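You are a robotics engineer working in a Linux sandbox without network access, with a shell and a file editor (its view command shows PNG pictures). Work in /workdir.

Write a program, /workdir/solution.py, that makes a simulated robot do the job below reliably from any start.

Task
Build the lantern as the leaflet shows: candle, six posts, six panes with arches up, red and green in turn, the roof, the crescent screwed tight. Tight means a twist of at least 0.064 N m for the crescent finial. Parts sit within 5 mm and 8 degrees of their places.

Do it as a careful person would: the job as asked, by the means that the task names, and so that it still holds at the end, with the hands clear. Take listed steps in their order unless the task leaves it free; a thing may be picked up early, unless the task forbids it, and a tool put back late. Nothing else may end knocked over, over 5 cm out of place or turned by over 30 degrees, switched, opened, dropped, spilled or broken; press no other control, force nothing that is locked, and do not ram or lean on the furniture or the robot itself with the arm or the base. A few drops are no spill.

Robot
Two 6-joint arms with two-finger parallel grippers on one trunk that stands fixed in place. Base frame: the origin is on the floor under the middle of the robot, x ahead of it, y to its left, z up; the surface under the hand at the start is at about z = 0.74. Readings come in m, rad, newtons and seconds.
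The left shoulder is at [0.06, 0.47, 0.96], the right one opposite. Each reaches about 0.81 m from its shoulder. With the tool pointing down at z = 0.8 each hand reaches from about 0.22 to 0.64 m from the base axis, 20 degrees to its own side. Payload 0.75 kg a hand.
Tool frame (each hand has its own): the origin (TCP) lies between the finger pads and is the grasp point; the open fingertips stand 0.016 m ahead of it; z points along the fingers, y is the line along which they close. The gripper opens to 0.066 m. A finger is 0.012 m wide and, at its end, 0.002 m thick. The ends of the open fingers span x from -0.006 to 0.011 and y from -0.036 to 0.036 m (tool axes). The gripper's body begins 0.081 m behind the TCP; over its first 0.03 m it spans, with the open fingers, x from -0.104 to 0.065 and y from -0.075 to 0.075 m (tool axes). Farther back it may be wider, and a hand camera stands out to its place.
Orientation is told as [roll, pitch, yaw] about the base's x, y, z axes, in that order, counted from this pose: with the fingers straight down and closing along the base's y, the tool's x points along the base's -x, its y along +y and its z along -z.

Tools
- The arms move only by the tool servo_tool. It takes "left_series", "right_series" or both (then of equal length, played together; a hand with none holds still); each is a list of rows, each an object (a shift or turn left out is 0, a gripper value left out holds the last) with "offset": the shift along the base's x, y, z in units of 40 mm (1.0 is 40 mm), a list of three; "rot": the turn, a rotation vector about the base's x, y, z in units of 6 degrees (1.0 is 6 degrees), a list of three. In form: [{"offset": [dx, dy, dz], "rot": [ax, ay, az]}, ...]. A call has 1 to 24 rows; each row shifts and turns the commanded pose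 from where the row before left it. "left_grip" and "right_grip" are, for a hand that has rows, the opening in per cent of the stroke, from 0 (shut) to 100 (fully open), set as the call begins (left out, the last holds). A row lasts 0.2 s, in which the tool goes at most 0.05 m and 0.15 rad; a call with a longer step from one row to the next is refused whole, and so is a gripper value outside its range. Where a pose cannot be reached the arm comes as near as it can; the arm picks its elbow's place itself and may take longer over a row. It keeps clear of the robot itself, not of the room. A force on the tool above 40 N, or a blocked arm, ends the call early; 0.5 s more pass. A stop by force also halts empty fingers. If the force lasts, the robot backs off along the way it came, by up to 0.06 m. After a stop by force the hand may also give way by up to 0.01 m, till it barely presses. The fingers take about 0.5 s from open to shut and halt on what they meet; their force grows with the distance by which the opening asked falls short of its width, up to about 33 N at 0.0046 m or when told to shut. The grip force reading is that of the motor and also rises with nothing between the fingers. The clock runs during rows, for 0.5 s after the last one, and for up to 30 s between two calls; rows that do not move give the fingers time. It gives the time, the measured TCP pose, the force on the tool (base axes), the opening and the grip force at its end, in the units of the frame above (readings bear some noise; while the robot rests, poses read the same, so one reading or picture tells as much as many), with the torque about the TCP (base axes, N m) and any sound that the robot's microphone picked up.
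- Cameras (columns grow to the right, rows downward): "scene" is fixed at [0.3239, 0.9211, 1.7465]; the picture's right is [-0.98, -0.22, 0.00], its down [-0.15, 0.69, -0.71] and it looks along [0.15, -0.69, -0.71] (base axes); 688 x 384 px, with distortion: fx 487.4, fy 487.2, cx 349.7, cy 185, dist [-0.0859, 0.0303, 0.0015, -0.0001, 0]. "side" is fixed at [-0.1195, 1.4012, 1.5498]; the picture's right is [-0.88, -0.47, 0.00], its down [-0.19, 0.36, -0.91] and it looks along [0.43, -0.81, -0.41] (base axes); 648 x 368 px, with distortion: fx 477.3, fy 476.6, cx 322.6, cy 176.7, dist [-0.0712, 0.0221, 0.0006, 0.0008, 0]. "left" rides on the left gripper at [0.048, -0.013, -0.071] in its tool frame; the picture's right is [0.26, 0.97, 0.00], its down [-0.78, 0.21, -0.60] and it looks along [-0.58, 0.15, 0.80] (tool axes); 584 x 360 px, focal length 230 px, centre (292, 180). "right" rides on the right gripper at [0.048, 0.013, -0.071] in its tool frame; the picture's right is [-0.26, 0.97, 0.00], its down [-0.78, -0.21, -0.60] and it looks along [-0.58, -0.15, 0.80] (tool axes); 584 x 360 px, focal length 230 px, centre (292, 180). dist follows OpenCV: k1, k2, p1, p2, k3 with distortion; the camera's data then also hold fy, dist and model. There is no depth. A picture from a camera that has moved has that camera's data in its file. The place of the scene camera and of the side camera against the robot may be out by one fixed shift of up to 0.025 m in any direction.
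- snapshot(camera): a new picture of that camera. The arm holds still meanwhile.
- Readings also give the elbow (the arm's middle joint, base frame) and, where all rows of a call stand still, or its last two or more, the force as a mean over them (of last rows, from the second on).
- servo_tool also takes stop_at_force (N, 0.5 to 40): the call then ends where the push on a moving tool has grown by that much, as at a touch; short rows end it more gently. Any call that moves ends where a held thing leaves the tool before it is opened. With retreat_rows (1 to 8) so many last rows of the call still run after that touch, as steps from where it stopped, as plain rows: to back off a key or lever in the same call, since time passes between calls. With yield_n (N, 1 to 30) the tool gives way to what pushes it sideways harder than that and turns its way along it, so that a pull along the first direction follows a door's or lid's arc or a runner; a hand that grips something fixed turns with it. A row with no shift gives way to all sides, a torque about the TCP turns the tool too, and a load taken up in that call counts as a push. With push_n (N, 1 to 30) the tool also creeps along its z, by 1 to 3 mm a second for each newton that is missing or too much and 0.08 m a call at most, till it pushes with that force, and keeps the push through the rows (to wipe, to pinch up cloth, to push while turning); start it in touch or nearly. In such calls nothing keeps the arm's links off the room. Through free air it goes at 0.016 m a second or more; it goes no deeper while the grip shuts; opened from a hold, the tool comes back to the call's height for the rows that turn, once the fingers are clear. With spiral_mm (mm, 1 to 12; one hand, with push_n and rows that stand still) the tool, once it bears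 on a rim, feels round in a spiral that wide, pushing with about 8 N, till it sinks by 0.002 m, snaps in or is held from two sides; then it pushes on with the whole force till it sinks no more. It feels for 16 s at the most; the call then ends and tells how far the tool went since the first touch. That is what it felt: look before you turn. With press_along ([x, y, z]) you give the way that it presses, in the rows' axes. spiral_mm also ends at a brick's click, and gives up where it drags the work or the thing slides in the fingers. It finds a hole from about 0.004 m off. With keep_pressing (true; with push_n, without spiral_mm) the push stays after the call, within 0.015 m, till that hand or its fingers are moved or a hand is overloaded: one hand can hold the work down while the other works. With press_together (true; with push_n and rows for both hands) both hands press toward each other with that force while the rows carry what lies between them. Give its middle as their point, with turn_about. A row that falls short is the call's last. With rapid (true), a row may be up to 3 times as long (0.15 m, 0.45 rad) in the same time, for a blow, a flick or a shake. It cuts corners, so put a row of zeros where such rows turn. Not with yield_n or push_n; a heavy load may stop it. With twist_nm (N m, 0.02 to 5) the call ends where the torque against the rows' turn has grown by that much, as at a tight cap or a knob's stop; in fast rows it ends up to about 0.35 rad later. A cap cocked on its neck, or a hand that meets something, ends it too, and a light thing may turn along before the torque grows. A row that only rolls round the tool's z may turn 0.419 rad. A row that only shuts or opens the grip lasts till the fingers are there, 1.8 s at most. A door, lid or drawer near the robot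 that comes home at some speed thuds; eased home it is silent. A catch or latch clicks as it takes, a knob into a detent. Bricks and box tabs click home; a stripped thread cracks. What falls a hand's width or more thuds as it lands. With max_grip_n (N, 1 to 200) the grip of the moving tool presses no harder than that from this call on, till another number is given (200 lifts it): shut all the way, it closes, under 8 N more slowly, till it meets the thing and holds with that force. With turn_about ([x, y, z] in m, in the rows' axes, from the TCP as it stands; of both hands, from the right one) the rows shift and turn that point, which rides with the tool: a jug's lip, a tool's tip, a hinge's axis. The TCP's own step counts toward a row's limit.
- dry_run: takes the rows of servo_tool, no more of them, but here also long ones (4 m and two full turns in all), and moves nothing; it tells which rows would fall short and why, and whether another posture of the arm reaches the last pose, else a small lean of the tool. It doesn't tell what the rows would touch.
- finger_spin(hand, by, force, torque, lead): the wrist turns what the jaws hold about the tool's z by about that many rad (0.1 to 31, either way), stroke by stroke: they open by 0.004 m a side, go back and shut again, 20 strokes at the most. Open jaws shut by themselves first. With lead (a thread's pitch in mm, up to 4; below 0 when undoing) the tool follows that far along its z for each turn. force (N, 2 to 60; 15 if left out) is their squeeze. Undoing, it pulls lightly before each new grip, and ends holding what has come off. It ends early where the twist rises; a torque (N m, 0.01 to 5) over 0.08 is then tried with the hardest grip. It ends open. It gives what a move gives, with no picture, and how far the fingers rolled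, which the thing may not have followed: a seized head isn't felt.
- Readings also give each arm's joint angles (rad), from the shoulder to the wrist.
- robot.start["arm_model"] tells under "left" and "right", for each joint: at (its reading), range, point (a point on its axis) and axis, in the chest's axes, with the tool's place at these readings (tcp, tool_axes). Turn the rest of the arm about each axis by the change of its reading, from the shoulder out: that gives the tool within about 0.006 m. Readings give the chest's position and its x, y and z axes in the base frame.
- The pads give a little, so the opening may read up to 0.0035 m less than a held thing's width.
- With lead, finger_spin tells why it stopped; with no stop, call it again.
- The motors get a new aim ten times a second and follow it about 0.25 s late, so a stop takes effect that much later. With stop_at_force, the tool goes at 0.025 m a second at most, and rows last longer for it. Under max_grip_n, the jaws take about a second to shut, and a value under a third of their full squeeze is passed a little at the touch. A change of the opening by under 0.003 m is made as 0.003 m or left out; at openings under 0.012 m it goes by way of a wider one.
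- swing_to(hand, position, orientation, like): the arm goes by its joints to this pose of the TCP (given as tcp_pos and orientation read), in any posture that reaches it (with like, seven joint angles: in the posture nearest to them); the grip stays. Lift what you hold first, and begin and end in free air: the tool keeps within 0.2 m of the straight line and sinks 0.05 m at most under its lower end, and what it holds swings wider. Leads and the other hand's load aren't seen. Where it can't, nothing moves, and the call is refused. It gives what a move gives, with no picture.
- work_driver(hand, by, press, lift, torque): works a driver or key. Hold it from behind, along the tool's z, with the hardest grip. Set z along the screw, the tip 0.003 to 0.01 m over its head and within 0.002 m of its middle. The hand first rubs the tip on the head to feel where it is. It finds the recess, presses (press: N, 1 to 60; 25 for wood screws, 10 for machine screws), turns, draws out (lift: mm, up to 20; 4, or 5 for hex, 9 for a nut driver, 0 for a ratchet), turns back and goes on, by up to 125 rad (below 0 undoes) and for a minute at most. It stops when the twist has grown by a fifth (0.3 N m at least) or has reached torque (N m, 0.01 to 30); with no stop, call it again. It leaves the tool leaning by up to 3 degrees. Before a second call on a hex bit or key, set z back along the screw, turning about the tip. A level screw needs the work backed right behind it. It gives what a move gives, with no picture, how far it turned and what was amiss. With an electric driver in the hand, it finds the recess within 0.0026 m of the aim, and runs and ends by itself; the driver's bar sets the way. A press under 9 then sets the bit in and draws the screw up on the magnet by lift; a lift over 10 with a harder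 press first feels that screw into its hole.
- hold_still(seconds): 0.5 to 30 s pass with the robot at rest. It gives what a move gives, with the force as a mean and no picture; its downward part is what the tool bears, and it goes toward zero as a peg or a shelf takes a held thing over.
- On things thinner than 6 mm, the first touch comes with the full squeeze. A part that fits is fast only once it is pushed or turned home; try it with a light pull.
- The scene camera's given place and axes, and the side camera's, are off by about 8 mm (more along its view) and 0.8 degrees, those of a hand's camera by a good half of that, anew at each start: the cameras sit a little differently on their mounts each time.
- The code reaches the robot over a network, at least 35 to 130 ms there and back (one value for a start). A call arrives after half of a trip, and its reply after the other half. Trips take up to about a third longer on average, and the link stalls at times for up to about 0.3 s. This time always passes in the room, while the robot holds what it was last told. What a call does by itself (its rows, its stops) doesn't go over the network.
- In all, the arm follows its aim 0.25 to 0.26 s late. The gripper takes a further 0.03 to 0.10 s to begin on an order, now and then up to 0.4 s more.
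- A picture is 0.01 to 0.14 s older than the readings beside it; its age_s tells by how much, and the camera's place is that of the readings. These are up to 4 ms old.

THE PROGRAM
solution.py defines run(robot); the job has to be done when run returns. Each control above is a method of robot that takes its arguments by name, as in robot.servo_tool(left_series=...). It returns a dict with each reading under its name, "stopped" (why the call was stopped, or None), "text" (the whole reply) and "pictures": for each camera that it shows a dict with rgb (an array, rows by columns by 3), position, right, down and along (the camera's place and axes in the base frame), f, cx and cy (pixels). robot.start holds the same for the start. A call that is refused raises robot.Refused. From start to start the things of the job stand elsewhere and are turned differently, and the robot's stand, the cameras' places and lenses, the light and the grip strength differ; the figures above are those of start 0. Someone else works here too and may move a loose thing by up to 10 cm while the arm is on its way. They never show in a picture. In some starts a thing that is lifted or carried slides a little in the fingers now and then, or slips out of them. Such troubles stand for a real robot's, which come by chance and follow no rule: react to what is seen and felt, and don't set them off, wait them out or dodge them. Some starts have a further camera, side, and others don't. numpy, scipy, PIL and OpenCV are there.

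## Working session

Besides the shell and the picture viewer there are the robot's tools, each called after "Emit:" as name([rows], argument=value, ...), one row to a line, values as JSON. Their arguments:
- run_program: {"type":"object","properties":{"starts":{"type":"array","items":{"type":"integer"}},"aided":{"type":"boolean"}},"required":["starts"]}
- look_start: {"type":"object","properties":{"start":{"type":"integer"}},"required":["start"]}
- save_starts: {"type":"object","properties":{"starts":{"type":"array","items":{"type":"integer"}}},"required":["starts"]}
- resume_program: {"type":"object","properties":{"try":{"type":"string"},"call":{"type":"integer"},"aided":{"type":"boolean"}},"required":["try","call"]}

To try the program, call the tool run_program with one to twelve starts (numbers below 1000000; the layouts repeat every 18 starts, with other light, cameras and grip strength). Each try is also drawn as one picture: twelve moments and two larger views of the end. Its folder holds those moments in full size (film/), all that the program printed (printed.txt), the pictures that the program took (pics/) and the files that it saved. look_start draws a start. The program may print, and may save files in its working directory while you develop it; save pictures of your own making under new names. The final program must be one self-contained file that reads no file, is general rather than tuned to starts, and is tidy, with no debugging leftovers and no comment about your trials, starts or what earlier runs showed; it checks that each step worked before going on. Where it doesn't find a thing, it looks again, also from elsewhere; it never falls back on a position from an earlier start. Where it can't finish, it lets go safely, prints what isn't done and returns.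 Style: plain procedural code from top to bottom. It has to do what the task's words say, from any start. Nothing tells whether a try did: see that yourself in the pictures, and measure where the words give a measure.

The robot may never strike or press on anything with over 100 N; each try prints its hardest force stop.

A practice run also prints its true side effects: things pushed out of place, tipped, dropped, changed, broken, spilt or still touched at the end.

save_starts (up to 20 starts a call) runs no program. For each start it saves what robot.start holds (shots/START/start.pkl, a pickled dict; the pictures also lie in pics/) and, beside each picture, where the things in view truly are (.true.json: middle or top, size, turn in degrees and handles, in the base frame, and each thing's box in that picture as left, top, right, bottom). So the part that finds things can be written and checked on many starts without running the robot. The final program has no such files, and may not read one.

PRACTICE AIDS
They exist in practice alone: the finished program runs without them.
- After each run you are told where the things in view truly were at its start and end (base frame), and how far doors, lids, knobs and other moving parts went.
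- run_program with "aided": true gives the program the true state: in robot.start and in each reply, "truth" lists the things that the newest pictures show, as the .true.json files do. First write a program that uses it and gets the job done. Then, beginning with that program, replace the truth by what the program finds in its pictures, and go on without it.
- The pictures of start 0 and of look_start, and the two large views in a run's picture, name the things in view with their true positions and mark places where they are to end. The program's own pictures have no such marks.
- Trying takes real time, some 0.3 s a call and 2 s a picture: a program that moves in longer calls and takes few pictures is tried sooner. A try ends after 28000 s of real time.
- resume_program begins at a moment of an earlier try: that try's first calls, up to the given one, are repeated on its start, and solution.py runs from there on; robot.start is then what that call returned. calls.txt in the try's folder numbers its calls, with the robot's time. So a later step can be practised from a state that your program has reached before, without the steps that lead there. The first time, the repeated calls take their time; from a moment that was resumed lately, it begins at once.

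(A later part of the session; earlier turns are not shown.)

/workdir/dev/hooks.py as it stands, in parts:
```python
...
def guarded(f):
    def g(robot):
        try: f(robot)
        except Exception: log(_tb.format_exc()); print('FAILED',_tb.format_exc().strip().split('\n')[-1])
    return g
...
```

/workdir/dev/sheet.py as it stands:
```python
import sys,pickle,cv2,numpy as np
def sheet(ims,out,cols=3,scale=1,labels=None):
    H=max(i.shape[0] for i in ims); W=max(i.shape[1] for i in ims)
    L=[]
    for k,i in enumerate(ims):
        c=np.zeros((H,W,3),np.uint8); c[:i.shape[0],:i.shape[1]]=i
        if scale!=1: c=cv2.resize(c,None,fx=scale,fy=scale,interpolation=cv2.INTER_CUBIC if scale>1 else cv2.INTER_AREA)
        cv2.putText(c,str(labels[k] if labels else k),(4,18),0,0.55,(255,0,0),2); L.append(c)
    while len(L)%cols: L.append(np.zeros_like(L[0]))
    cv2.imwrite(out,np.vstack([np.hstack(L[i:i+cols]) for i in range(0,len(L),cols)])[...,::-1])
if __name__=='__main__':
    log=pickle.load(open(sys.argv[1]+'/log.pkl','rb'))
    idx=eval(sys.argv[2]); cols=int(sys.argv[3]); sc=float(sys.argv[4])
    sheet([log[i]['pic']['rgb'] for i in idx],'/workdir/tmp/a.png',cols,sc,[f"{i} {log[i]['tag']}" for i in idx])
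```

```bash
cd /workdir/runs/047_start246/pics; cat > /tmp/m.py <<'E'
import sys,cv2,numpy as np
fs=sys.argv[2:]; n=int(sys.argv[1]); ims=[]
for f in fs:
    im=cv2.imread(f+'.png'); cv2.putText(im,f.split('/')[-1],(5,20),0,.7,(0,255,255),2); ims.append(im)
while len(ims)%n: ims.append(0*ims[0])
cv2.imwrite('/tmp/s.png',np.vstack([np.hstack(ims[i:i+n]) for i in range(0,len(ims),n)]))
E
python3 /tmp/m.py 3 366_left 374_left 375_right 388_left 389_right 395_right 406_left 407_right 413_right 423_left 424_right 430_right
```

```text
(no output)
```

View /tmp/s.png

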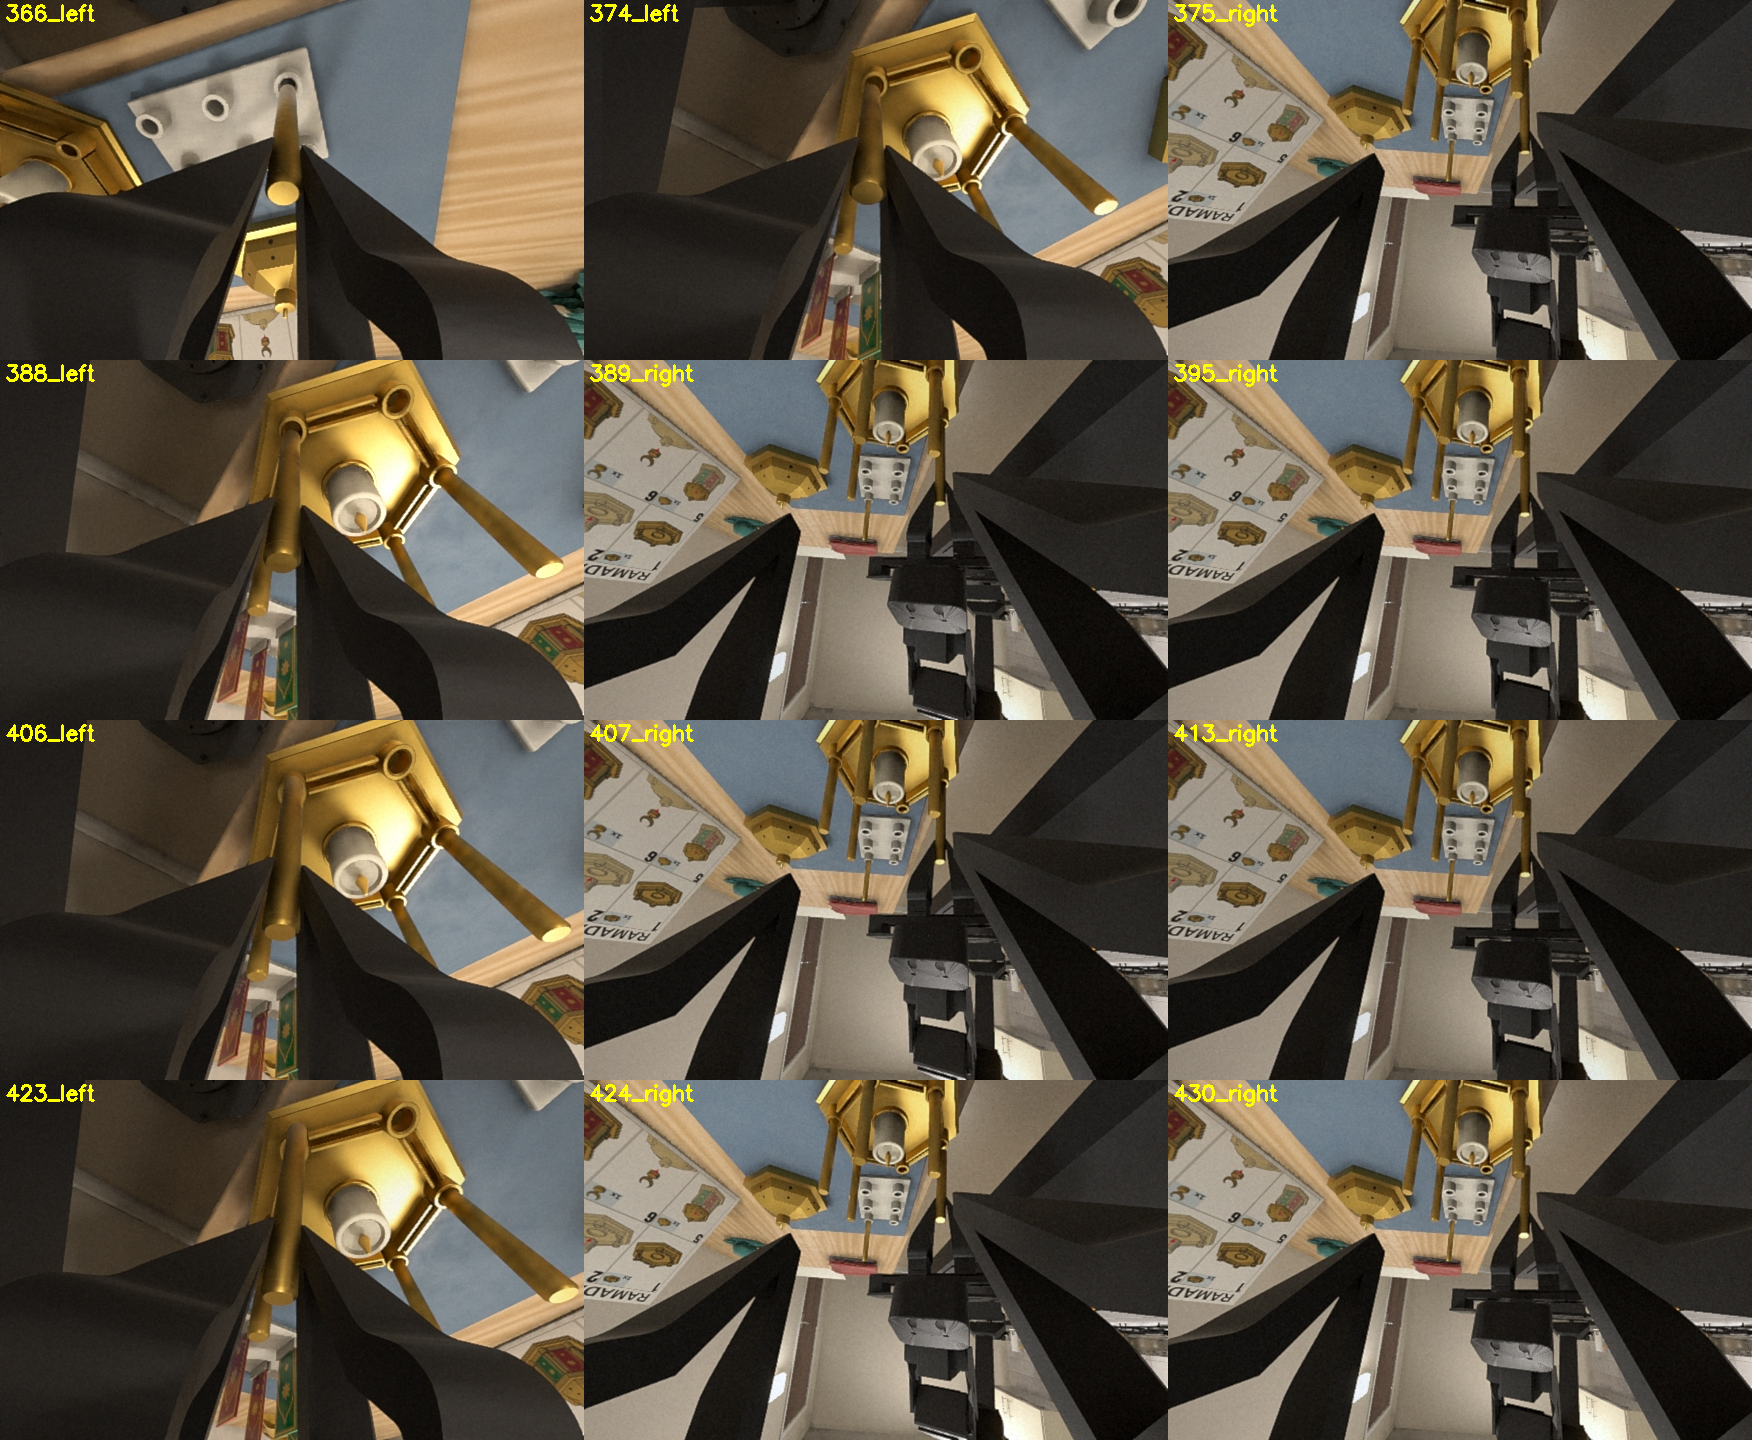

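```bash
cd /workdir; cat src/40_vision.py; cat > dev/e22.py <<'E'
_run=run
_cp=checkpoint
def checkpoint(tag):
    _cp(tag)
    if tag=='posts': raise SystemError('stop here')
def run(robot): _run(_Rb(robot))
run=guarded(run)
E
python3 dev/build.py hooks e22
```

```text
# ---------------------------------------------------------------- fitting shapes to pictures

PICTURE_NOISE = np.array([0.00015] * 3 + [0.0008] * 3)  # of a camera's pose, anew in each picture
GOOD_FIT = 0.5
NUDGE = 0.004  # how far a thing may have moved unnoticed and still be fitted


def new_shot(hand, picture):
    shot = SimpleNamespace(hand=hand, camera=hand + " camera", joints=ARMS[hand].joints, time=BELIEF.moves, rgb=picture["rgb"],
                           focal=picture["f"], centre=np.array([picture["cx"], picture["cy"]]) - 0.5,
                           size=np.array(picture["rgb"].shape[1::-1]))
    shot.image = cv2.GaussianBlur(np.sqrt(shot.rgb.astype(np.float32) / 255), (0, 0), 0.5)
    return shot


def project(shot, points):
    return shot.focal * points[..., :2] / np.maximum(points[..., 2:], 1e-3) + shot.centre


def in_picture(shot, points, border=4):
    pixels = project(shot, points)
    return (points[..., 2] > 0.02) & ((pixels > border) & (pixels < shot.size - 1 - border)).all(-1)


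def hidden(shape, points, eye, margin):
    """Which points lie behind the shape's solids, grown by the margin; all in the shape's frame."""
    result = np.zeros(len(points), bool)
    rays = unit(points - eye)
    near = length(np.cross(shape.centre - eye, rays)) < shape.radius + 2 * abs(margin)
    if near.any():
        planes = shape.planes.transpose(1, 0, 2)
        at_point = planes[..., :3] @ points[near].T.astype(np.float32) + (planes[..., 3:] - np.float32(margin))
        closing = (planes[..., :3] @ eye + planes[..., 3] - margin).astype(np.float32)[..., None] - at_point
        crossing = -at_point / np.where(closing == 0, np.float32(1e-9), closing)
        enter, leave = np.where(closing < 0, crossing, 0).max(0), np.where(closing >= 0, crossing, 1).min(0)
        result[near] = (np.maximum(enter, 0) < np.minimum(leave, 1)).any(0)
    return result


def edges_from(shape, eye):
    """A shape's edge points together with the outlines of its round walls as seen from the eye."""
    centres, radii, slopes = shape.rounds[:, :3], shape.rounds[:, 3], shape.rounds[:, 4]
    toward = eye - centres
    cosine = (radii + slopes * toward[:, 2]) / np.maximum(length(toward[:, :2]), 1e-6)
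    rows = [shape.edges]
    for side in (-1, 1):
        angle = heading(toward.T) + side * np.arccos(np.clip(cosine, -1, 1))
        outward = np.c_[np.cos(angle), np.sin(angle), 0 * angle]
        outline = np.c_[centres + radii[:, None] * outward, unit(Z + slopes[:, None] * outward), np.zeros((len(angle), 6))]
        rows.append(outline[np.abs(cosine) < 0.95])
    return np.vstack(rows)


def scenery(hand, name):
    """What may hide a thing from a hand's camera, but for that hand: each shape with its pose and a margin."""
    other = OTHER[hand]
    return ([(shape, frame, 0.001) for shape, frame in arm_parts(other, ARMS[other].joints, ARMS[other].opening)]
            + [(shape_of(thing), where(thing), 0.0006) for thing in things() if thing != name])


def obstacles(shot, name):
    """All that may hide a thing in a shot, in the camera's frame."""
    camera = inverse(where(shot.camera))
    fingers = [] if name == shot.hand else [(shape_of(shot.hand), where(shot.hand), 0.0006)]
    return [(shape, camera @ frame, margin) for shape, frame, margin in fingers + scenery(shot.hand, name)]


def unhidden(points, blockers):
    """Which points, given in the camera's frame, no blocker hides."""
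    free = np.ones(len(points), bool)
    for shape, frame, margin in blockers:
        back = inverse(frame)
        free[free] = ~hidden(shape, apply(back, points[free]), back[:3, 3], margin)
    return free


def visible_edges(shot, shape, seen, blockers):
    """The edge points in view with the shape at a pose in the camera's frame, and how each should look."""
    back = inverse(seen)
    eye = back[:3, 3]
    rows = edges_from(shape, eye)
    rays = unit(rows[:, :3] - eye)
    grazing = rows[:, 9:].any(1) & (np.abs((np.cross(rows[:, 3:6], rows[:, 6:9]) * rays).sum(1)) < 0.3)
    rows = rows[in_picture(shot, apply(seen, rows[:, :3])) & (length(np.cross(rows[:, 3:6], rays)) > 0.25) & ~grazing]
    rows = rows[~hidden(shape, rows[:, :3], eye, -0.00025)]
    rows = rows[unhidden(apply(seen, rows[:, :3]), blockers)]
    points, near = rows[:, :3], apply(seen, rows[:, :3])
    pixels = project(shot, near)
    normals = unit(project(shot, apply(seen, points + 1e-4 * rows[:, 3:6])) - pixels)[:, ::-1] * (-1, 1)
    aside = np.c_[normals, 0 * normals[:, 0]] * near[:, 2:] * 1.2 / shot.focal
    ahead, behind = (hidden(shape, apply(back, 3 * (near + side * aside)), eye, 0) for side in (1, -1))
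    inward = ahead.astype(int) - behind
    marked = rows[:, 9:].any(1)
    leftward = np.sign(((project(shot, apply(seen, points + 1e-4 * rows[:, 6:9])) - pixels) * normals).sum(1))
    contrast = np.where(marked[:, None], leftward[:, None] * rows[:, 9:], np.outer(inward, CONTRAST[shape.colour]))
    push = np.c_[normals, -(normals * near[:, :2]).sum(1) / near[:, 2]] * shot.focal / near[:, 2:] @ seen[:3, :3]
    return SimpleNamespace(points=points, pixels=pixels, normals=normals, inward=inward, marked=marked, contrast=contrast,
                           slopes=np.c_[push, np.cross(points, push)])


def sample(image, pixels):
    flat = pixels.reshape(len(pixels), -1, 2).astype(np.float32)
    values = cv2.remap(image, flat[..., 0], flat[..., 1], cv2.INTER_CUBIC, borderMode=cv2.BORDER_REPLICATE)
    return values.reshape(pixels.shape[:-1] + image.shape[2:])


def edge_peaks(shot, edges, reach):
    """For each edge point, the best colour steps within reach pixels across it: their offsets and worth."""
    offsets = np.arange(-reach - 1, reach + 1.01, 0.5)
    across, along = edges.normals[:, None, None], edges.normals[:, None, None, ::-1] * (-1, 1)
    colours = sample(shot.image, edges.pixels[:, None, None] + offsets[:, None, None] * across
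                     + np.array([[-1], [0], [1]]) * along).mean(2)
    steps = colours[:, 2:] - colours[:, :-2]
    agreement = (steps[:, 1:-1] @ edges.contrast[:, :, None])[..., 0]
    worth = np.where(edges.contrast.any(1)[:, None], np.clip(0.25 + 25 * agreement, 0.1, 1.5), 0.5)
    worth = np.where(edges.marked[:, None], np.where(agreement > 0, 1.0, 0.02), worth)
    before, here, after = (length(steps)[:, part] for part in (slice(-2), slice(1, -1), slice(2, None)))
    worth = np.where((here >= before) & (here > after) & (here > 0.02), worth * np.minimum(here / 0.15, 1), 0)
    places = offsets[2:-2] + 0.25 * np.clip((before - after) / np.minimum(before - 2 * here + after, -1e-9), -1, 1)
    best = np.argsort(-worth, axis=1)[:, :8]
    return np.take_along_axis(places, best, 1), np.take_along_axis(worth, best, 1)


def search_step(slopes, places, worth, cov, reach):
    """An annealed random search for the step, of this covariance, that lays the edge points on peaks."""
    root = np.linalg.cholesky(cov + 1e-14 * np.eye(6))
    _, strengths, directions = np.linalg.svd(slopes @ root / np.sqrt(len(slopes)), full_matrices=False)
    effect = (slopes @ root @ directions.T).astype(np.float32)
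    grid = np.arange(-reach, reach + 0.01, 0.25, dtype=np.float32)
    rows = np.arange(len(slopes)) * len(grid)
    tries, width = np.zeros((1, len(strengths))), 1.0
    for blur in (4, 3, 2.2, 1.6, 1.2, 0.9, 0.7):
        if blur > reach / 2:
            continue
        near = np.exp(-0.5 * np.square((grid - places[:, :, None].astype(np.float32)) / blur))
        reward = np.log1p(6 * (worth[:, :, None].astype(np.float32) * near).max(1))
        reward[:, [0, -1]] = 0
        for _ in range(2):
            jumps = BELIEF.random.normal(size=(400, len(strengths))) * width * BELIEF.random.uniform(0.2, 1, (400, 1))
            tries = np.vstack([tries, tries[BELIEF.random.integers(len(tries), size=400)] + jumps])
            cells = np.clip(((tries.astype(np.float32) @ effect.T + reach) * 4 + 0.5).astype(np.int32), 0, len(grid) - 1)
            scores = reward.ravel()[rows + cells].sum(1) - 1.5 * np.square(tries).sum(1)
            tries = tries[np.argsort(-scores)[:30]]
            width = np.minimum(0.7, 0.8 * blur / np.maximum(strengths, 1e-9))
    return root @ directions.T @ tries[0]


def fit_shape(shot, shape, expected, cov, blockers):
    """Fits a shape near its expected pose in the camera's frame; None if too little of it is in view."""
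    prior = np.linalg.inv(cov + 1e-12 * np.eye(6))
    seen, reach = expected, None
    while reach != 3:
        edges = visible_edges(shot, shape, seen, blockers)
        slopes = edges.slopes
        if len(slopes) < 12:
            return None
        scatter = np.sqrt(np.mean(((slopes @ cov) * slopes).sum(1)))
        reach = int(np.clip(2 + 3 * scatter, 5, 24)) if reach is None else 6 if reach > 9 else 3
        places, worth = edge_peaks(shot, edges, reach)
        so_far, step = to_step(inverse(expected) @ seen), np.zeros(6)
        if reach > 3:
            window = np.linalg.inv(prior + slopes.T @ slopes / len(slopes) / (reach / 2) ** 2)
            step = search_step(slopes, places, worth, window, reach)
        for blur in (1, 1, 0.8, 0.7, 0.7, 0.7):
            likely = worth * np.exp(-0.5 * np.square((places - (slopes @ step)[:, None]) / blur))
            gaps = places[np.arange(len(places)), likely.argmax(1)]
            trust = likely.max(1) / (likely.max(1) + 0.1)
            weight = slopes.T @ (trust[:, None] * slopes)
            step = np.linalg.solve(weight + prior, slopes.T @ (trust * gaps) - prior @ so_far)
        seen = seen @ from_step(step)
    return SimpleNamespace(seen=seen, edges=edges, trust=trust, gaps=gaps - slopes @ step, quality=trust.mean(), weight=weight,
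                           pull=slopes.T @ (trust * (gaps + slopes @ so_far)), step=so_far + step,
                           surprise=np.sqrt((so_far + step) @ prior @ (so_far + step)))


def fit_floor(name):
    """The covariance that no fit gets below: a shape is only so true, and a held thing gives in the pads."""
    frame = FRAMES[name]
    give = adjoint(inverse(frame.local)) * (0, 0.0002, 0, 0.006, 0, 0.006) * (frame.parent in HANDS)
    return np.diag(np.square(spread(0.0001, 0.001))) + give @ give.T


def fit_thing(shot, name, moved=0.0):
    """Fits a thing where the belief expects it, allowing for it having moved by about so much."""
    cov = doubt(name, shot.camera) + fit_floor(name) + (slack(name, moved) if moved else 0)
    return fit_shape(shot, shape_of(name), relate(name, shot.camera)[0], cov, obstacles(shot, name))


def accept(shot, name, fit):
    floor = np.linalg.inv(np.eye(6) + fit.weight @ fit_floor(name))
    learn(name, shot.camera, floor @ fit.weight, floor @ fit.pull)


def merit(fit):
    """A fit's quality, less something for resting on few points or lying far from what was expected."""
    return 0.0 if fit is None else fit.quality - 2 / len(fit.trust) - 0.02 * max(0, fit.surprise - 3) ** 2


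def see(shot, name):
    """Corrects the belief by a shot, if the thing shows in it at or near its expected place.

    A poorer view than one taken at the same time cannot claim that the thing has moved.
    """
    fit, nudged = fit_thing(shot, name), fit_thing(shot, name, NUDGE)
    time, points = FRAMES[name].sighting
    if nudged and (shot.time, len(nudged.trust)) > (time, 0.8 * points) and merit(nudged) - 0.04 - 4 / len(nudged.trust) > merit(fit):
        fit = nudged
    log_fit(shot, name, fit, fit is nudged)
    if merit(fit) < GOOD_FIT:
        return False
    if fit is nudged:
        slacken(name, NUDGE)
    accept(shot, name, fit)
    FRAMES[name].sighting = max((time, points), (shot.time, len(fit.trust)))
    return True
```

Emit:
run_program(starts=[246], aided=true)

```text
start 246: the program ran to its end; ended at 538 s after 456 calls; force stops 0; side effects: none; picture: runs/048_start246/film.png
truly, at the start (base frame, m): lantern base middle [0.521, 0.031, 0.768], turned -88.0 degrees; battery candle middle [0.384, 0.126, 0.785], turned 83.0 degrees; brass post middle [0.336, 0.315, 0.817], turned -88.0 degrees; red pane middle [0.387, -0.171, 0.816], turned -88.0 degrees; brass post middle [0.338, 0.255, 0.817], turned -88.0 degrees; green pane middle [0.462, -0.169, 0.816], turned -88.0 degrees; brass post middle [0.34, 0.195, 0.817], turned -88.0 degrees; red pane middle [0.537, -0.166, 0.816], turned -88.0 degrees; brass post middle [0.396, 0.317, 0.817], turned -88.0 degrees; green pane middle [0.39, -0.256, 0.816], turned -88.0 degrees; brass post middle [0.398, 0.257, 0.817], turned -88.0 degrees; red pane middle [0.465, -0.254, 0.816], turned -88.0 degrees; brass post middle [0.4, 0.197, 0.817], turned -88.0 degrees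; green pane middle [0.54, -0.251, 0.816], turned -88.0 degrees; lantern roof middle [0.566, 0.256, 0.796], turned 155.0 degrees; crescent finial middle [0.473, -0.106, 0.761], turned -30.0 degrees
truly, at the end (base frame, m): lantern base middle [0.368, 0.054, 0.768], turned -69.0 degrees; battery candle middle [0.368, 0.054, 0.797], turned -16.0 degrees; brass post middle [0.301, 0.065, 0.821], turned -99.0 degrees; red pane middle [0.388, -0.171, 0.816], turned -88.0 degrees; brass post middle [0.325, 0.002, 0.821], turned -125.0 degrees; green pane middle [0.463, -0.169, 0.816], turned -88.0 degrees; brass post middle [0.435, 0.044, 0.821], turned -39.0 degrees; red pane middle [0.538, -0.166, 0.816], turned -88.0 degrees; brass post middle [0.344, 0.118, 0.821], turned -97.0 degrees; green pane middle [0.391, -0.256, 0.816], turned -88.0 degrees; brass post middle [0.411, 0.107, 0.821], turned -98.0 degrees; red pane middle [0.466, -0.254, 0.816], turned -88.0 degrees; brass post middle [0.392, -0.009, 0.821], turned -100.0 degrees; green pane middle [0.541, -0.251, 0.816], turned -88.0 degrees; lantern roof middle [0.566, 0.256, 0.796], turned 155.0 degrees; crescent finial middle [0.473, -0.106, 0.761], turned -30.0 degrees
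FAILED SystemError: stop here
```

```bash
cd /workdir; cat dev/lib.py dev/show.py; grep -n "pick post\|insert post\|blurred\|hover post" runs/048_start246/log.txt | sed 's/  */ /g'; python3 - <<'E'
import cv2,numpy as np
P='/workdir/runs/047_start246/pics/'
L=[cv2.resize(cv2.imread(P+f+'_left.png')[30:130,240:340],None,fx=3,fy=3,interpolation=cv2.INTER_CUBIC) for f in('374','388','394','406','423','446')]
R=[cv2.resize(cv2.imread(P+f+'_right.png')[10:170,310:410],None,fx=3,fy=3,interpolation=cv2.INTER_CUBIC) for f in('375','389','395','407','424','447')]
cv2.imwrite('/tmp/s.png',np.vstack([np.hstack(L),np.hstack(R)]))
E
```

```text
"""development: load the source parts as one namespace"""
import glob,pickle,time,sys,os
for _f in sorted(glob.glob('/workdir/src/[0-9]*.py')): exec(compile(open(_f).read(),_f,'exec'))
np.set_printoptions(precision=4,suppress=True,linewidth=200)
sys.path.insert(0,'/workdir/dev')
from sheet import sheet
def rd(h,r): return pose(r[h+'_tcp_pos'],Rotation.from_euler('xyz',r[h+'_orientation']).as_matrix()@np.diag([-1.,1,-1]))
def campose(p):
    u,_,vt=np.linalg.svd(np.array([p['right'],p['down'],p['along']]).T); return pose(p['position'],u@vt)
def drawfit(shot,fits,n=450,box=None):
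    E=[(f.edges,f.trust) if hasattr(f,'edges') else (f,np.ones(len(f.pixels))) for f in fits if f is not None]
    u=np.vstack([e.pixels for e,_ in E]+[np.zeros((0,2))])
    if box is None: box=np.r_[np.maximum(u.min(0)-8,0),np.minimum(u.max(0)+8,shot.size)] if len(u) else np.r_[0,0,shot.size]
    b=np.array(box).astype(int); im=shot.rgb[b[1]:b[3],b[0]:b[2]]; s=n/max(im.shape[:2]); im=cv2.resize(im,None,fx=s,fy=s,interpolation=cv2.INTER_CUBIC)
    for e,tr in E:
        for a,v,t in zip(e.pixels,e.normals,tr):
            c=(a-b[:2]+.5)*s-.5; d=np.array([-v[1],v[0]])*min(3,s*.7)
            cv2.line(im,tuple(((c-d)*16).astype(int)),tuple(((c+d)*16).astype(int)),(255,0,255) if t>.4 else (0,255,255),1,cv2.LINE_AA,4)
    return im
def square(im,n=450):
    k=n/max(im.shape[:2]); return cv2.resize(im,None,fx=k,fy=k,interpolation=cv2.INTER_AREA if k<1 else cv2.INTER_CUBIC)
GAINS={}
def load(run,n,restore=True):
    d=pickle.load(open(f'/workdir/runs/{run}/s/{n}.pkl','rb')); s=d['state']; d['pic']['rgb']=cv2.imdecode(d['png'],1)
    if not hasattr(BELIEF,'random'): reset_belief()
    FRAMES.clear(); FRAMES.update(s['FRAMES']); ARMS.clear(); ARMS.update(s['ARMS']); BELIEF.cov=s['cov']
    BELIEF.mat_outline=s.get('outline'); [vars(a).setdefault('palm','palm') for a in ARMS.values()]
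    [vars(f).__setitem__('sighting',(0,0)) for f in FRAMES.values()]; BELIEF.moves=1
    shot=new_shot(d['hand'],d['pic']); shot.hand=d['hand']; shot.t=d['t']; return shot
def state(path):
    reset_belief(); s=pickle.load(open(path,'rb')); FRAMES.clear(); FRAMES.update(s['FRAMES']); ARMS.update(s['ARMS']); BELIEF.cov=s['cov']; BELIEF.mat_outline=s.get('outline'); SEATS.update(s.get('SEATS',{})); [vars(f).__setitem__('sighting',(0,0)) for f in FRAMES.values()]; [vars(a).setdefault('palm','palm') for a in ARMS.values()]; LINK.lenses=pickle.load(open('/workdir/dev/lenses.pkl','rb')); return s
def mm(v): return (np.asarray(v)*1e3).round(1)
def note(*a): print('   ',*a)
def wire(shot,shape,T,im,s=1,col=(0,255,0)):
    for _,e in shape.solids:
        lo,up=np.split(e,2)
        for a,b in zip(np.vstack([lo,lo,up]),np.vstack([up,np.roll(lo,1,0),np.roll(up,1,0)])):
            P=apply(T,np.linspace(a,b,30)); P=P[P[:,2]>.012]
            if len(P)>1: cv2.polylines(im,[(((project(shot,P)+.5)*s-.5)*16).astype(np.int32)],0,col,1,cv2.LINE_AA,4)
    return im
def log_fit(shot,name,fit,moved): pass
"""show.py run n:name,name ... -> /tmp/s.png ; fits anew from the saved belief"""
exec(open('/workdir/dev/lib.py').read())
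run=sys.argv[1]; ims=[]; N=int(os.environ.get('N',420))
for a in sys.argv[2:]:
    n,_,names=a.partition(':'); shot=load(run,int(n)); raw=names.endswith('!'); names=names.rstrip('!')
    if not names: ims.append(square(shot.rgb,N)); continue
    fits=[fit_thing(shot,k) for k in names.split(',')]; print(n,[None if f is None else (round(f.quality,2),len(f.trust),round(f.surprise,1),(f.step*1e3).round(1)) for f in fits])
    u=np.vstack([f.edges.pixels for f in fits if f is not None]+[np.zeros((0,2))])
    if not len(u): ims.append(square(shot.rgb,N)); continue
    c=(u.min(0)+u.max(0))/2; r=(u.max(0)-u.min(0)).max()/2+12; box=np.r_[np.maximum(c-r,0),np.minimum(c+r,shot.size)]
    ims.append(drawfit(shot,[] if raw else fits,N,box))
k=max(1,1300//N); H=[max(i.shape[0] for i in ims[j:j+k]) for j in range(0,len(ims),k)]; out=np.zeros((sum(H),N*min(k,len(ims))+2,3),np.uint8)
for i,im in enumerate(ims): y=sum(H[:i//k]); out[y:y+im.shape[0],i%k*N:i%k*N+im.shape[1]]=im
cv2.imwrite('/tmp/s.png',out[...,::-1])
106:[ 181.4 c117] pick post 3 left lean 0.39 [ -0.14 0.25 107.54] [-0.61 0.27 1.97 -0.24 0.61 0.69]
112:[ 191.1 c125] insert post 3 left [-0.93 0.68 1.24 -0.1 0.89 0.44]
123:[ 207.4 c135] hover post 3 [-0.05 0.42 24.77]
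144:[ 227.2 c152] pick post 0 left lean 0.38 [ 0. 0.29 107.54] [-0.62 0.22 2.04 -0.44 0.76 1.33]
150:[ 237.5 c160] insert post 0 left [-0.87 0.63 1.34 0.13 0.84 -0.15]
159:[ 244.0 c167] hover post 0 [-0.28 0.22 24.08]
180:[ 260.5 c182] pick post 1 left lean 0.2 [ 1.2 -0.69 107.43] [-0.68 0.11 2.15 0.09 0.73 -0.14]
186:[ 268.5 c189] insert post 1 left [-1.04 0.63 1.3 0. 1.06 0.27]
195:[ 280.6 c200] hover post 1 [-0.12 0.79 22.95]
209:[ 298.2 c220] blurred
212:[ 298.2 c221] hover post 1 [-0.45 0.14 22.59]
230:[ 328.6 c254] blurred
233:[ 328.6 c255] hover post 1 [-0.17 0.4 20.43]
251:[ 357.6 c286] blurred
254:[ 357.6 c287] hover post 1 [ 0.44 -0.69 21.29]
272:[ 387.4 c320] insert post 1 left [-1.05 0.68 1.2 0.01 1.17 0.26]
281:[ 403.1 c331] hover post 1 [ 0.21 -0.1 22.87]
301:[ 418.5 c345] pick post 4 left lean 0.0 [ 2.6 -1.5 107. ] [-0.57 0.34 1.79 0.04 1.06 0.01]
307:[ 428.6 c354] insert post 4 left [-0.8 0.66 1.24 0.04 1.29 -0.03]
316:[ 436.5 c362] hover post 4 [ 0.3 0.45 23.46]
338:[ 456.8 c380] pick post 2 left lean 0.01 [ 2.6 -1.5 107. ] [-0.5 0.12 2.12 0.02 0.95 0.08]
344:[ 469.5 c389] insert post 2 left [-1.03 0.54 1.44 0.04 1.22 -0.26]
353:[ 477.6 c397] hover post 2 [-0.23 -0.16 22.21]
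373:[ 491.3 c410] pick post 5 left lean 0.02 [ 2.6 -1.5 107. ] [-0.43 0.28 1.89 0.03 1.04 0.14]
379:[ 499.9 c417] insert post 5 left [-0.89 0.48 1.54 0.05 1.18 -0.13]
388:[ 509.6 c425] hover post 5 [-0.41 -0.44 24.75]
```

View /tmp/s.png

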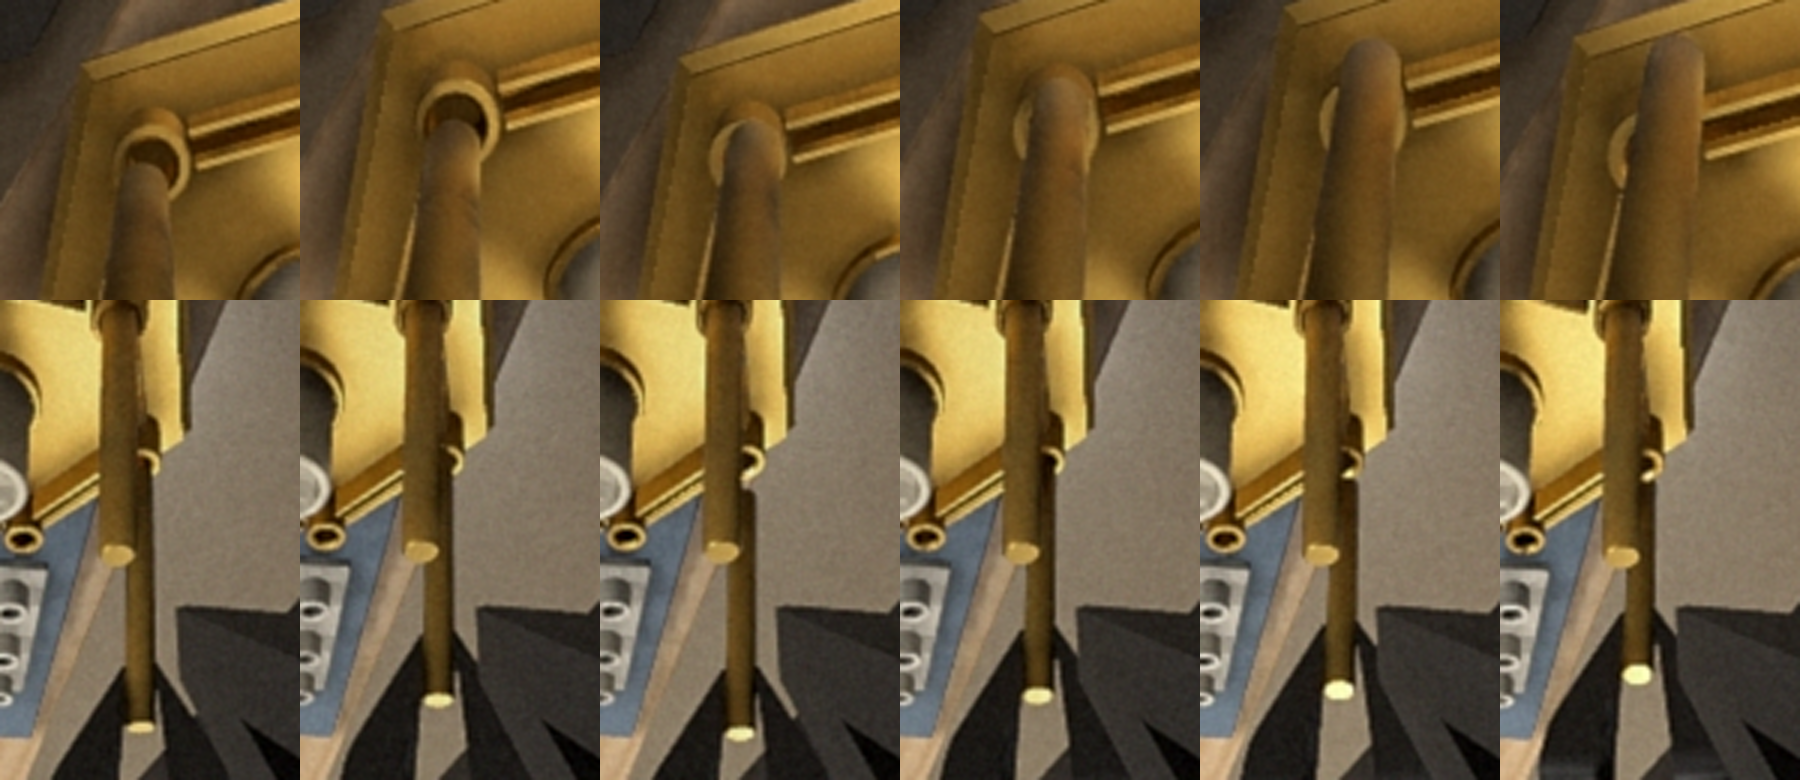

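```bash
cd /workdir; sed -n 180,300p runs/048_start246/log.txt | sed 's/  */ /g' | grep -v "  feel\| feel" | cut -c1-150; sed -n 196,203p runs/048_start246/log.txt
```

```text
[ 260.5 c182] pick post 1 left lean 0.2 [ 1.2 -0.69 107.43] [-0.68 0.11 2.15 0.09 0.73 -0.14]
[ 263.5 c184] shot 54 left post rack 0.71/160/s0.7
[ 263.5 c184] shot 54 left post 1 0.81/60/s1.3
[ 266.0 c186] at grip post 1 [-0.39 -0.12 -0.84 -1.33 2.65 -1.46]
[ 267.0 c187] gripped 10.7 12.0
[ 268.5 c189] shot 55 left post 1 0.76/66/s1.8
[ 268.5 c189] insert post 1 left [-1.04 0.63 1.3 0. 1.06 0.27]
[ 272.1 c191] shot 56 left base 0.77/271/s0.9
[ 272.1 c191] shot 56 left post 1 0.71/65/s1.6
[ 275.2 c193] shot 57 right base 0.79/551/s1.5
[ 275.2 c193] shot 57 right post 1 0.82/64/s3.0
[ 277.4 c196] shot 58 left base 0.77/268/s0.9
[ 277.4 c196] shot 58 left post 1 0.68/66/s0.8
[ 277.4 c197] shot 59 right base 0.80/531/s0.5
[ 277.4 c197] shot 59 right post 1 0.81/62/s0.7
[ 280.6 c200] hover post 1 [-0.12 0.79 22.95]
[ 291.0 c210] down [ 1.53 -0.17 -0.36] [1.1, -2.6, 8.4]
[ 291.0 c211] shot 60 left base 0.75/266/s1.1
[ 291.0 c211] shot 60 left post 1 0.79/50/s1.8
[ 291.0 c212] shot 61 right base 0.80/515/s1.0
[ 291.0 c212] shot 61 right post 1 0.82/46/s1.7
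[ 291.0 c212] seen [ 3.86 -1.81 -0.23]
[ 295.9 c217] shot 62 left base 0.74/283/s0.6
[ 295.9 c217] shot 62 left post 1 0.69/66/s0.8
[ 295.9 c218] shot 63 right base 0.80/531/s0.8
[ 295.9 c218] shot 63 right post 1 0.77/63/s0.9
[ 298.2 c220] blurred
[ 298.2 c221] shot 64 right base 0.80/531/s1.6
[ 298.2 c221] shot 64 right post 1 0.81/63/s0.8
[ 298.2 c221] hover post 1 [-0.45 0.14 22.59]
[ 320.7 c244] shot 65 left base 0.73/278/s1.2
[ 320.7 c244] shot 65 left post 1 0.68/66/s1.6
[ 320.7 c245] shot 66 right base 0.81/518/s0.2
[ 320.7 c245] shot 66 right post 1 0.81/62/s1.5
[ 320.7 c245] seen [ 1.64 -0.2 19.53]
[ 325.2 c250] shot 67 left base 0.75/285/s1.3
[ 325.2 c250] shot 67 left post 1 0.65/66/s0.6
[ 325.2 c251] shot 68 right base 0.80/531/s0.4
[ 325.2 c251] shot 68 right post 1 0.77/63/s1.7
[ 328.6 c254] blurred
[ 328.6 c255] shot 69 right base 0.80/527/s0.5
[ 328.6 c255] shot 69 right post 1 0.80/63/s1.3
[ 328.6 c255] hover post 1 [-0.17 0.4 20.43]
[ 349.6 c275] down [ 3.56 -1.74 1.78] [3.1, -3.5, 4.7]
[ 349.6 c276] shot 70 left base 0.75/274/s0.8
[ 349.6 c276] shot 70 left post 1 0.80/52/s0.8
[ 349.6 c277] shot 71 right base 0.80/515/s1.4
[ 349.6 c277] shot 71 right post 1 0.81/50/s1.6
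[ 349.6 c277] seen [ 4.62 -2.48 2.43]
[ 354.3 c282] shot 72 left base 0.75/284/s0.9
[ 354.3 c282] shot 72 left post 1 0.69/66/s0.7
[ 354.3 c283] shot 73 right base 0.80/523/s0.4
[ 354.3 c283] shot 73 right post 1 0.83/62/s1.1
[ 357.6 c286] blurred
[ 357.6 c287] shot 74 right base 0.80/527/s0.4
[ 357.6 c287] shot 74 right post 1 0.82/62/s1.0
[ 357.6 c287] hover post 1 [ 0.44 -0.69 21.29]
[ 382.1 c312] shot 75 left base 0.76/292/s0.8
[ 382.1 c312] shot 75 left post 1 0.70/59/s0.9
[ 382.1 c313] shot 76 right base 0.80/524/s0.8
[ 382.1 c313] shot 76 right post 1 0.82/62/s1.5
[ 382.1 c313] seen [-0.5 0.51 19.49]
[ 384.6 c315] TROUBLE install the post does not go into its seat
[ 386.3 c318] shot 77 left post 1 0.59/65/s0.4
[ 387.4 c320] shot 78 right base 0.80/529/s0.4
[ 387.4 c320] endings post 1 {'left': [0.02, 0.08, 0.15], 'right': [0.02, 0.09, 0.14]}
[ 387.4 c320] insert post 1 left [-1.05 0.68 1.2 0.01 1.17 0.26]
[ 390.3 c322] shot 79 left base 0.75/297/s0.5
[ 390.3 c322] shot 79 left post 1 0.65/65/s0.5
[ 397.6 c324] shot 80 right base 0.77/482/s2.0
[ 397.6 c324] shot 80 right post 1 0.76/55/s1.3 MOVED
[ 399.8 c327] shot 81 left base 0.77/259/s0.5
[ 399.8 c327] shot 81 left post 1 0.65/66/s1.6
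[ 399.8 c328] shot 82 right base 0.80/465/s1.1
[ 399.8 c328] shot 82 right post 1 0.79/58/s1.7
[ 403.1 c331] hover post 1 [ 0.21 -0.1 22.87]
[ 408.4 c336] down [ 2.37 -0.54 -0.33] [0.9, -1.3, 3.9]
[ 408.4 c337] shot 83 left base 0.76/263/s0.9
[ 408.4 c337] shot 83 left post 1 0.81/49/s2.1
[ 408.4 c338] shot 84 right base 0.79/443/s0.8
[ 408.4 c338] shot 84 right post 1 0.75/41/s1.0 MOVED
[ 408.4 c338] seen [-0.67 1.21 -0.11]
[ 412.3 c342] shot 85 right base 0.79/450/s0.6
[ 412.3 c342] shot 85 right post 1 0.79/55/s0.4
[ 412.3 c343] shot 86 left base 0.76/250/s2.9
[ 412.3 c343] shot 86 left post 1 0.69/60/s2.1
[ 412.3 c343] TRUTH post 1 [0.368, 0.054] pos r67 z821 t0; pos r68 z821 t0; pos r67 z821 t0
[ 412.3 c343] seat post 1 [-1.07 -0.26 0.21 -2.29 8.55 -0. ]
[ 412.3 c343] TRUTH post 1 [0.368, 0.054] pos r67 z821 t0; pos r68 z821 t0; pos r67 z821 t0
[ 412.3 c343] seat post 1 [-1.07 -0.26 0.21 -2.29 8.55 -0. ]
[ 412.3 c343] endings post 2 {'left': [0.0, 0.02, 0.08], 'right': [0.67, 1.04, 1.1]}
[ 418.5 c345] shot 87 left post rack 0.75/105/s0.8
[ 418.5 c345] shot 87 left post 4 0.83/60/s0.5
[ 283.6 c203]   feel 0 [-0.09 -0.36 22.56] [ 0.81 -0.64 21.68]
[ 286.5 c206]   feel 1 [ 0.26 -0.58 21.05] [ 2.81 -0.01 20.8 ]
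[ 289.4 c209]   feel 1 [ 0.42  0.35 20.74] [ 0.37 -0.4  15.43]
[ 291.0 c210]   down [ 1.53 -0.17 -0.36] [1.1, -2.6, 8.4]
[ 291.0 c211]   shot 60 left base 0.75/266/s1.1
[ 291.0 c211]   shot 60 left post 1 0.79/50/s1.8
[ 291.0 c212]   shot 61 right base 0.80/515/s1.0
[ 291.0 c212]   shot 61 right post 1 0.82/46/s1.7
```

```bash
cd /workdir; python3 dev/show.py 048_start246 "55:post 1" "58:post 1" "59:post 1" "61:post 1" "59" "80:post 1" ; grep "  feel\|seen\|down" runs/048_start246/log.txt | sed -n 14,60p | sed 's/  */ /g'
```

```text
55 [(np.float64(0.76), 66, np.float64(1.8), array([ 1.5, -0.9,  1.1, -4.3,  0.5, -0.4]))]
58 [(np.float64(0.68), 66, np.float64(0.7), array([ 0.1, -0. , -0.2,  0.6,  1.7, -0. ]))]
59 [(np.float64(0.81), 62, np.float64(0.6), array([-0. ,  0.2,  0.2,  1.4, -1.7, -0.1]))]
61 [(np.float64(0.84), 44, np.float64(1.7), array([-0.3,  0.3,  0.9, -2. , -4.8, -0.4]))]
80 [(np.float64(0.63), 58, np.float64(2.9), array([-2.9, -1.2,  0.1, -6. , 13.1,  3.6]))]
[ 245.4 c168] feel 0 [-0.28 0.22 24.08] [ 1.89 -0.83 20.93]
[ 248.3 c171] feel 0 [-0.03 -0.03 20.24] [ 0.01 -0.15 17.93]
[ 249.2 c172] feel 0 [ 0.01 -0.15 17.93] [ 0.03 -0.54 16.54]
[ 250.6 c173] down [ 0.21 -0.55 -0.18] [2.9, -2.0, 5.6]
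[ 250.6 c175] seen [ 0.11 0.23 -0.42]
[ 283.6 c203] feel 0 [-0.09 -0.36 22.56] [ 0.81 -0.64 21.68]
[ 286.5 c206] feel 1 [ 0.26 -0.58 21.05] [ 2.81 -0.01 20.8 ]
[ 289.4 c209] feel 1 [ 0.42 0.35 20.74] [ 0.37 -0.4 15.43]
[ 291.0 c210] down [ 1.53 -0.17 -0.36] [1.1, -2.6, 8.4]
[ 291.0 c212] seen [ 3.86 -1.81 -0.23]
[ 300.2 c222] feel 0 [-0.45 0.14 22.59] [ 1.03 -0.48 19.48]
[ 303.1 c225] feel 1 [ 1.09 -0.55 19.38] [ 3.32 -1.18 19.15]
[ 306.0 c228] feel 2 [-0.28 -0.28 19.06] [-0.46 -0.17 19.14]
[ 308.9 c231] feel 3 [-0.33 -0.33 19.04] [ 0.74 -0.63 19.15]
[ 311.8 c234] feel 4 [ 0.42 0.34 18.93] [ 2.81 -0.32 18.69]
[ 314.6 c237] feel 5 [-0.11 0.17 18.62] [ 0.85 -0.16 18.55]
[ 317.5 c240] feel 6 [ 1.62 -0.56 18.48] [ 1.89 -0.51 18.67]
[ 320.7 c243] feel 7 [-3.43 2.73 18.69] [ 2.83 -0.53 18.11]
[ 320.7 c245] seen [ 1.64 -0.2 19.53]
[ 330.8 c256] feel 1 [-0.17 0.4 20.43] [ 3.78 -0.82 20.17]
[ 333.7 c259] feel 2 [-0.15 -0.72 20.67] [ 4.49 -0.9 20.28]
[ 336.6 c262] feel 2 [ 0.99 -0.66 19.97] [ 3.24 -0.93 19.24]
[ 339.5 c265] feel 3 [ 1.03 -0.43 19.35] [ 1.11 -0.36 19.35]
[ 342.4 c268] feel 4 [-1. 1.57 19.37] [ 6.06 -0.58 19.09]
[ 345.3 c271] feel 5 [ 0.07 0.66 18.78] [ 1.15 -1.61 18.48]
[ 348.2 c274] feel 5 [ 1.56 0.01 19.27] [ 4.57 -2.22 14.29]
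[ 349.6 c275] down [ 3.56 -1.74 1.78] [3.1, -3.5, 4.7]
[ 349.6 c277] seen [ 4.62 -2.48 2.43]
[ 361.6 c290] feel 0 [ 1.53 -1.34 20.53] [ 0.3 -0.63 19.53]
[ 364.5 c293] feel 1 [ 0.36 -0.63 19.42] [ 1.41 -0.49 19.24]
[ 367.4 c296] feel 2 [ 1.35 -0.41 19.24] [ 1.35 -0.28 19.23]
[ 370.3 c299] feel 3 [ 1.13 -0.33 19.23] [ 0.98 -0.33 19.23]
[ 373.2 c302] feel 4 [-1.57 1.39 19.24] [ 3.91 -0.8 18.71]
[ 376.1 c305] feel 5 [ 0.34 0.05 18.71] [ 0.6 -0.39 18.72]
[ 379.2 c308] feel 6 [ 1.29 -0.38 18.63] [ 1.76 -0.64 18.54]
[ 382.1 c311] feel 7 [-1. 1.05 18.53] [-0.65 0.43 18.41]
[ 382.1 c313] seen [-0.5 0.51 19.49]
[ 404.1 c332] feel 0 [ 0.21 -0.1 22.87] [-0.49 0.56 18.32]
[ 407.0 c335] feel 0 [-0.58 0.09 17.72] [ 2.51 -0.48 16.51]
[ 408.4 c336] down [ 2.37 -0.54 -0.33] [0.9, -1.3, 3.9]
[ 408.4 c338] seen [-0.67 1.21 -0.11]
[ 439.4 c365] feel 0 [-0.39 -0.04 22.96] [-0.16 -0.29 21.45]
[ 440.4 c366] feel 0 [-0.16 -0.29 21.45] [ 0.39 0.09 19.05]
[ 441.3 c367] feel 0 [ 0.39 0.09 19.05] [ 0.75 0.44 17.35]
[ 444.3 c370] feel 0 [-1.07 1.43 14.99] [-0.75 -0.04 14.42]
[ 445.6 c371] down [ 1.69 -1.19 -0.81] [2.6, -3.2, 7.1]
[ 445.6 c373] seen [-0.13 -0.44 -0.66]
```

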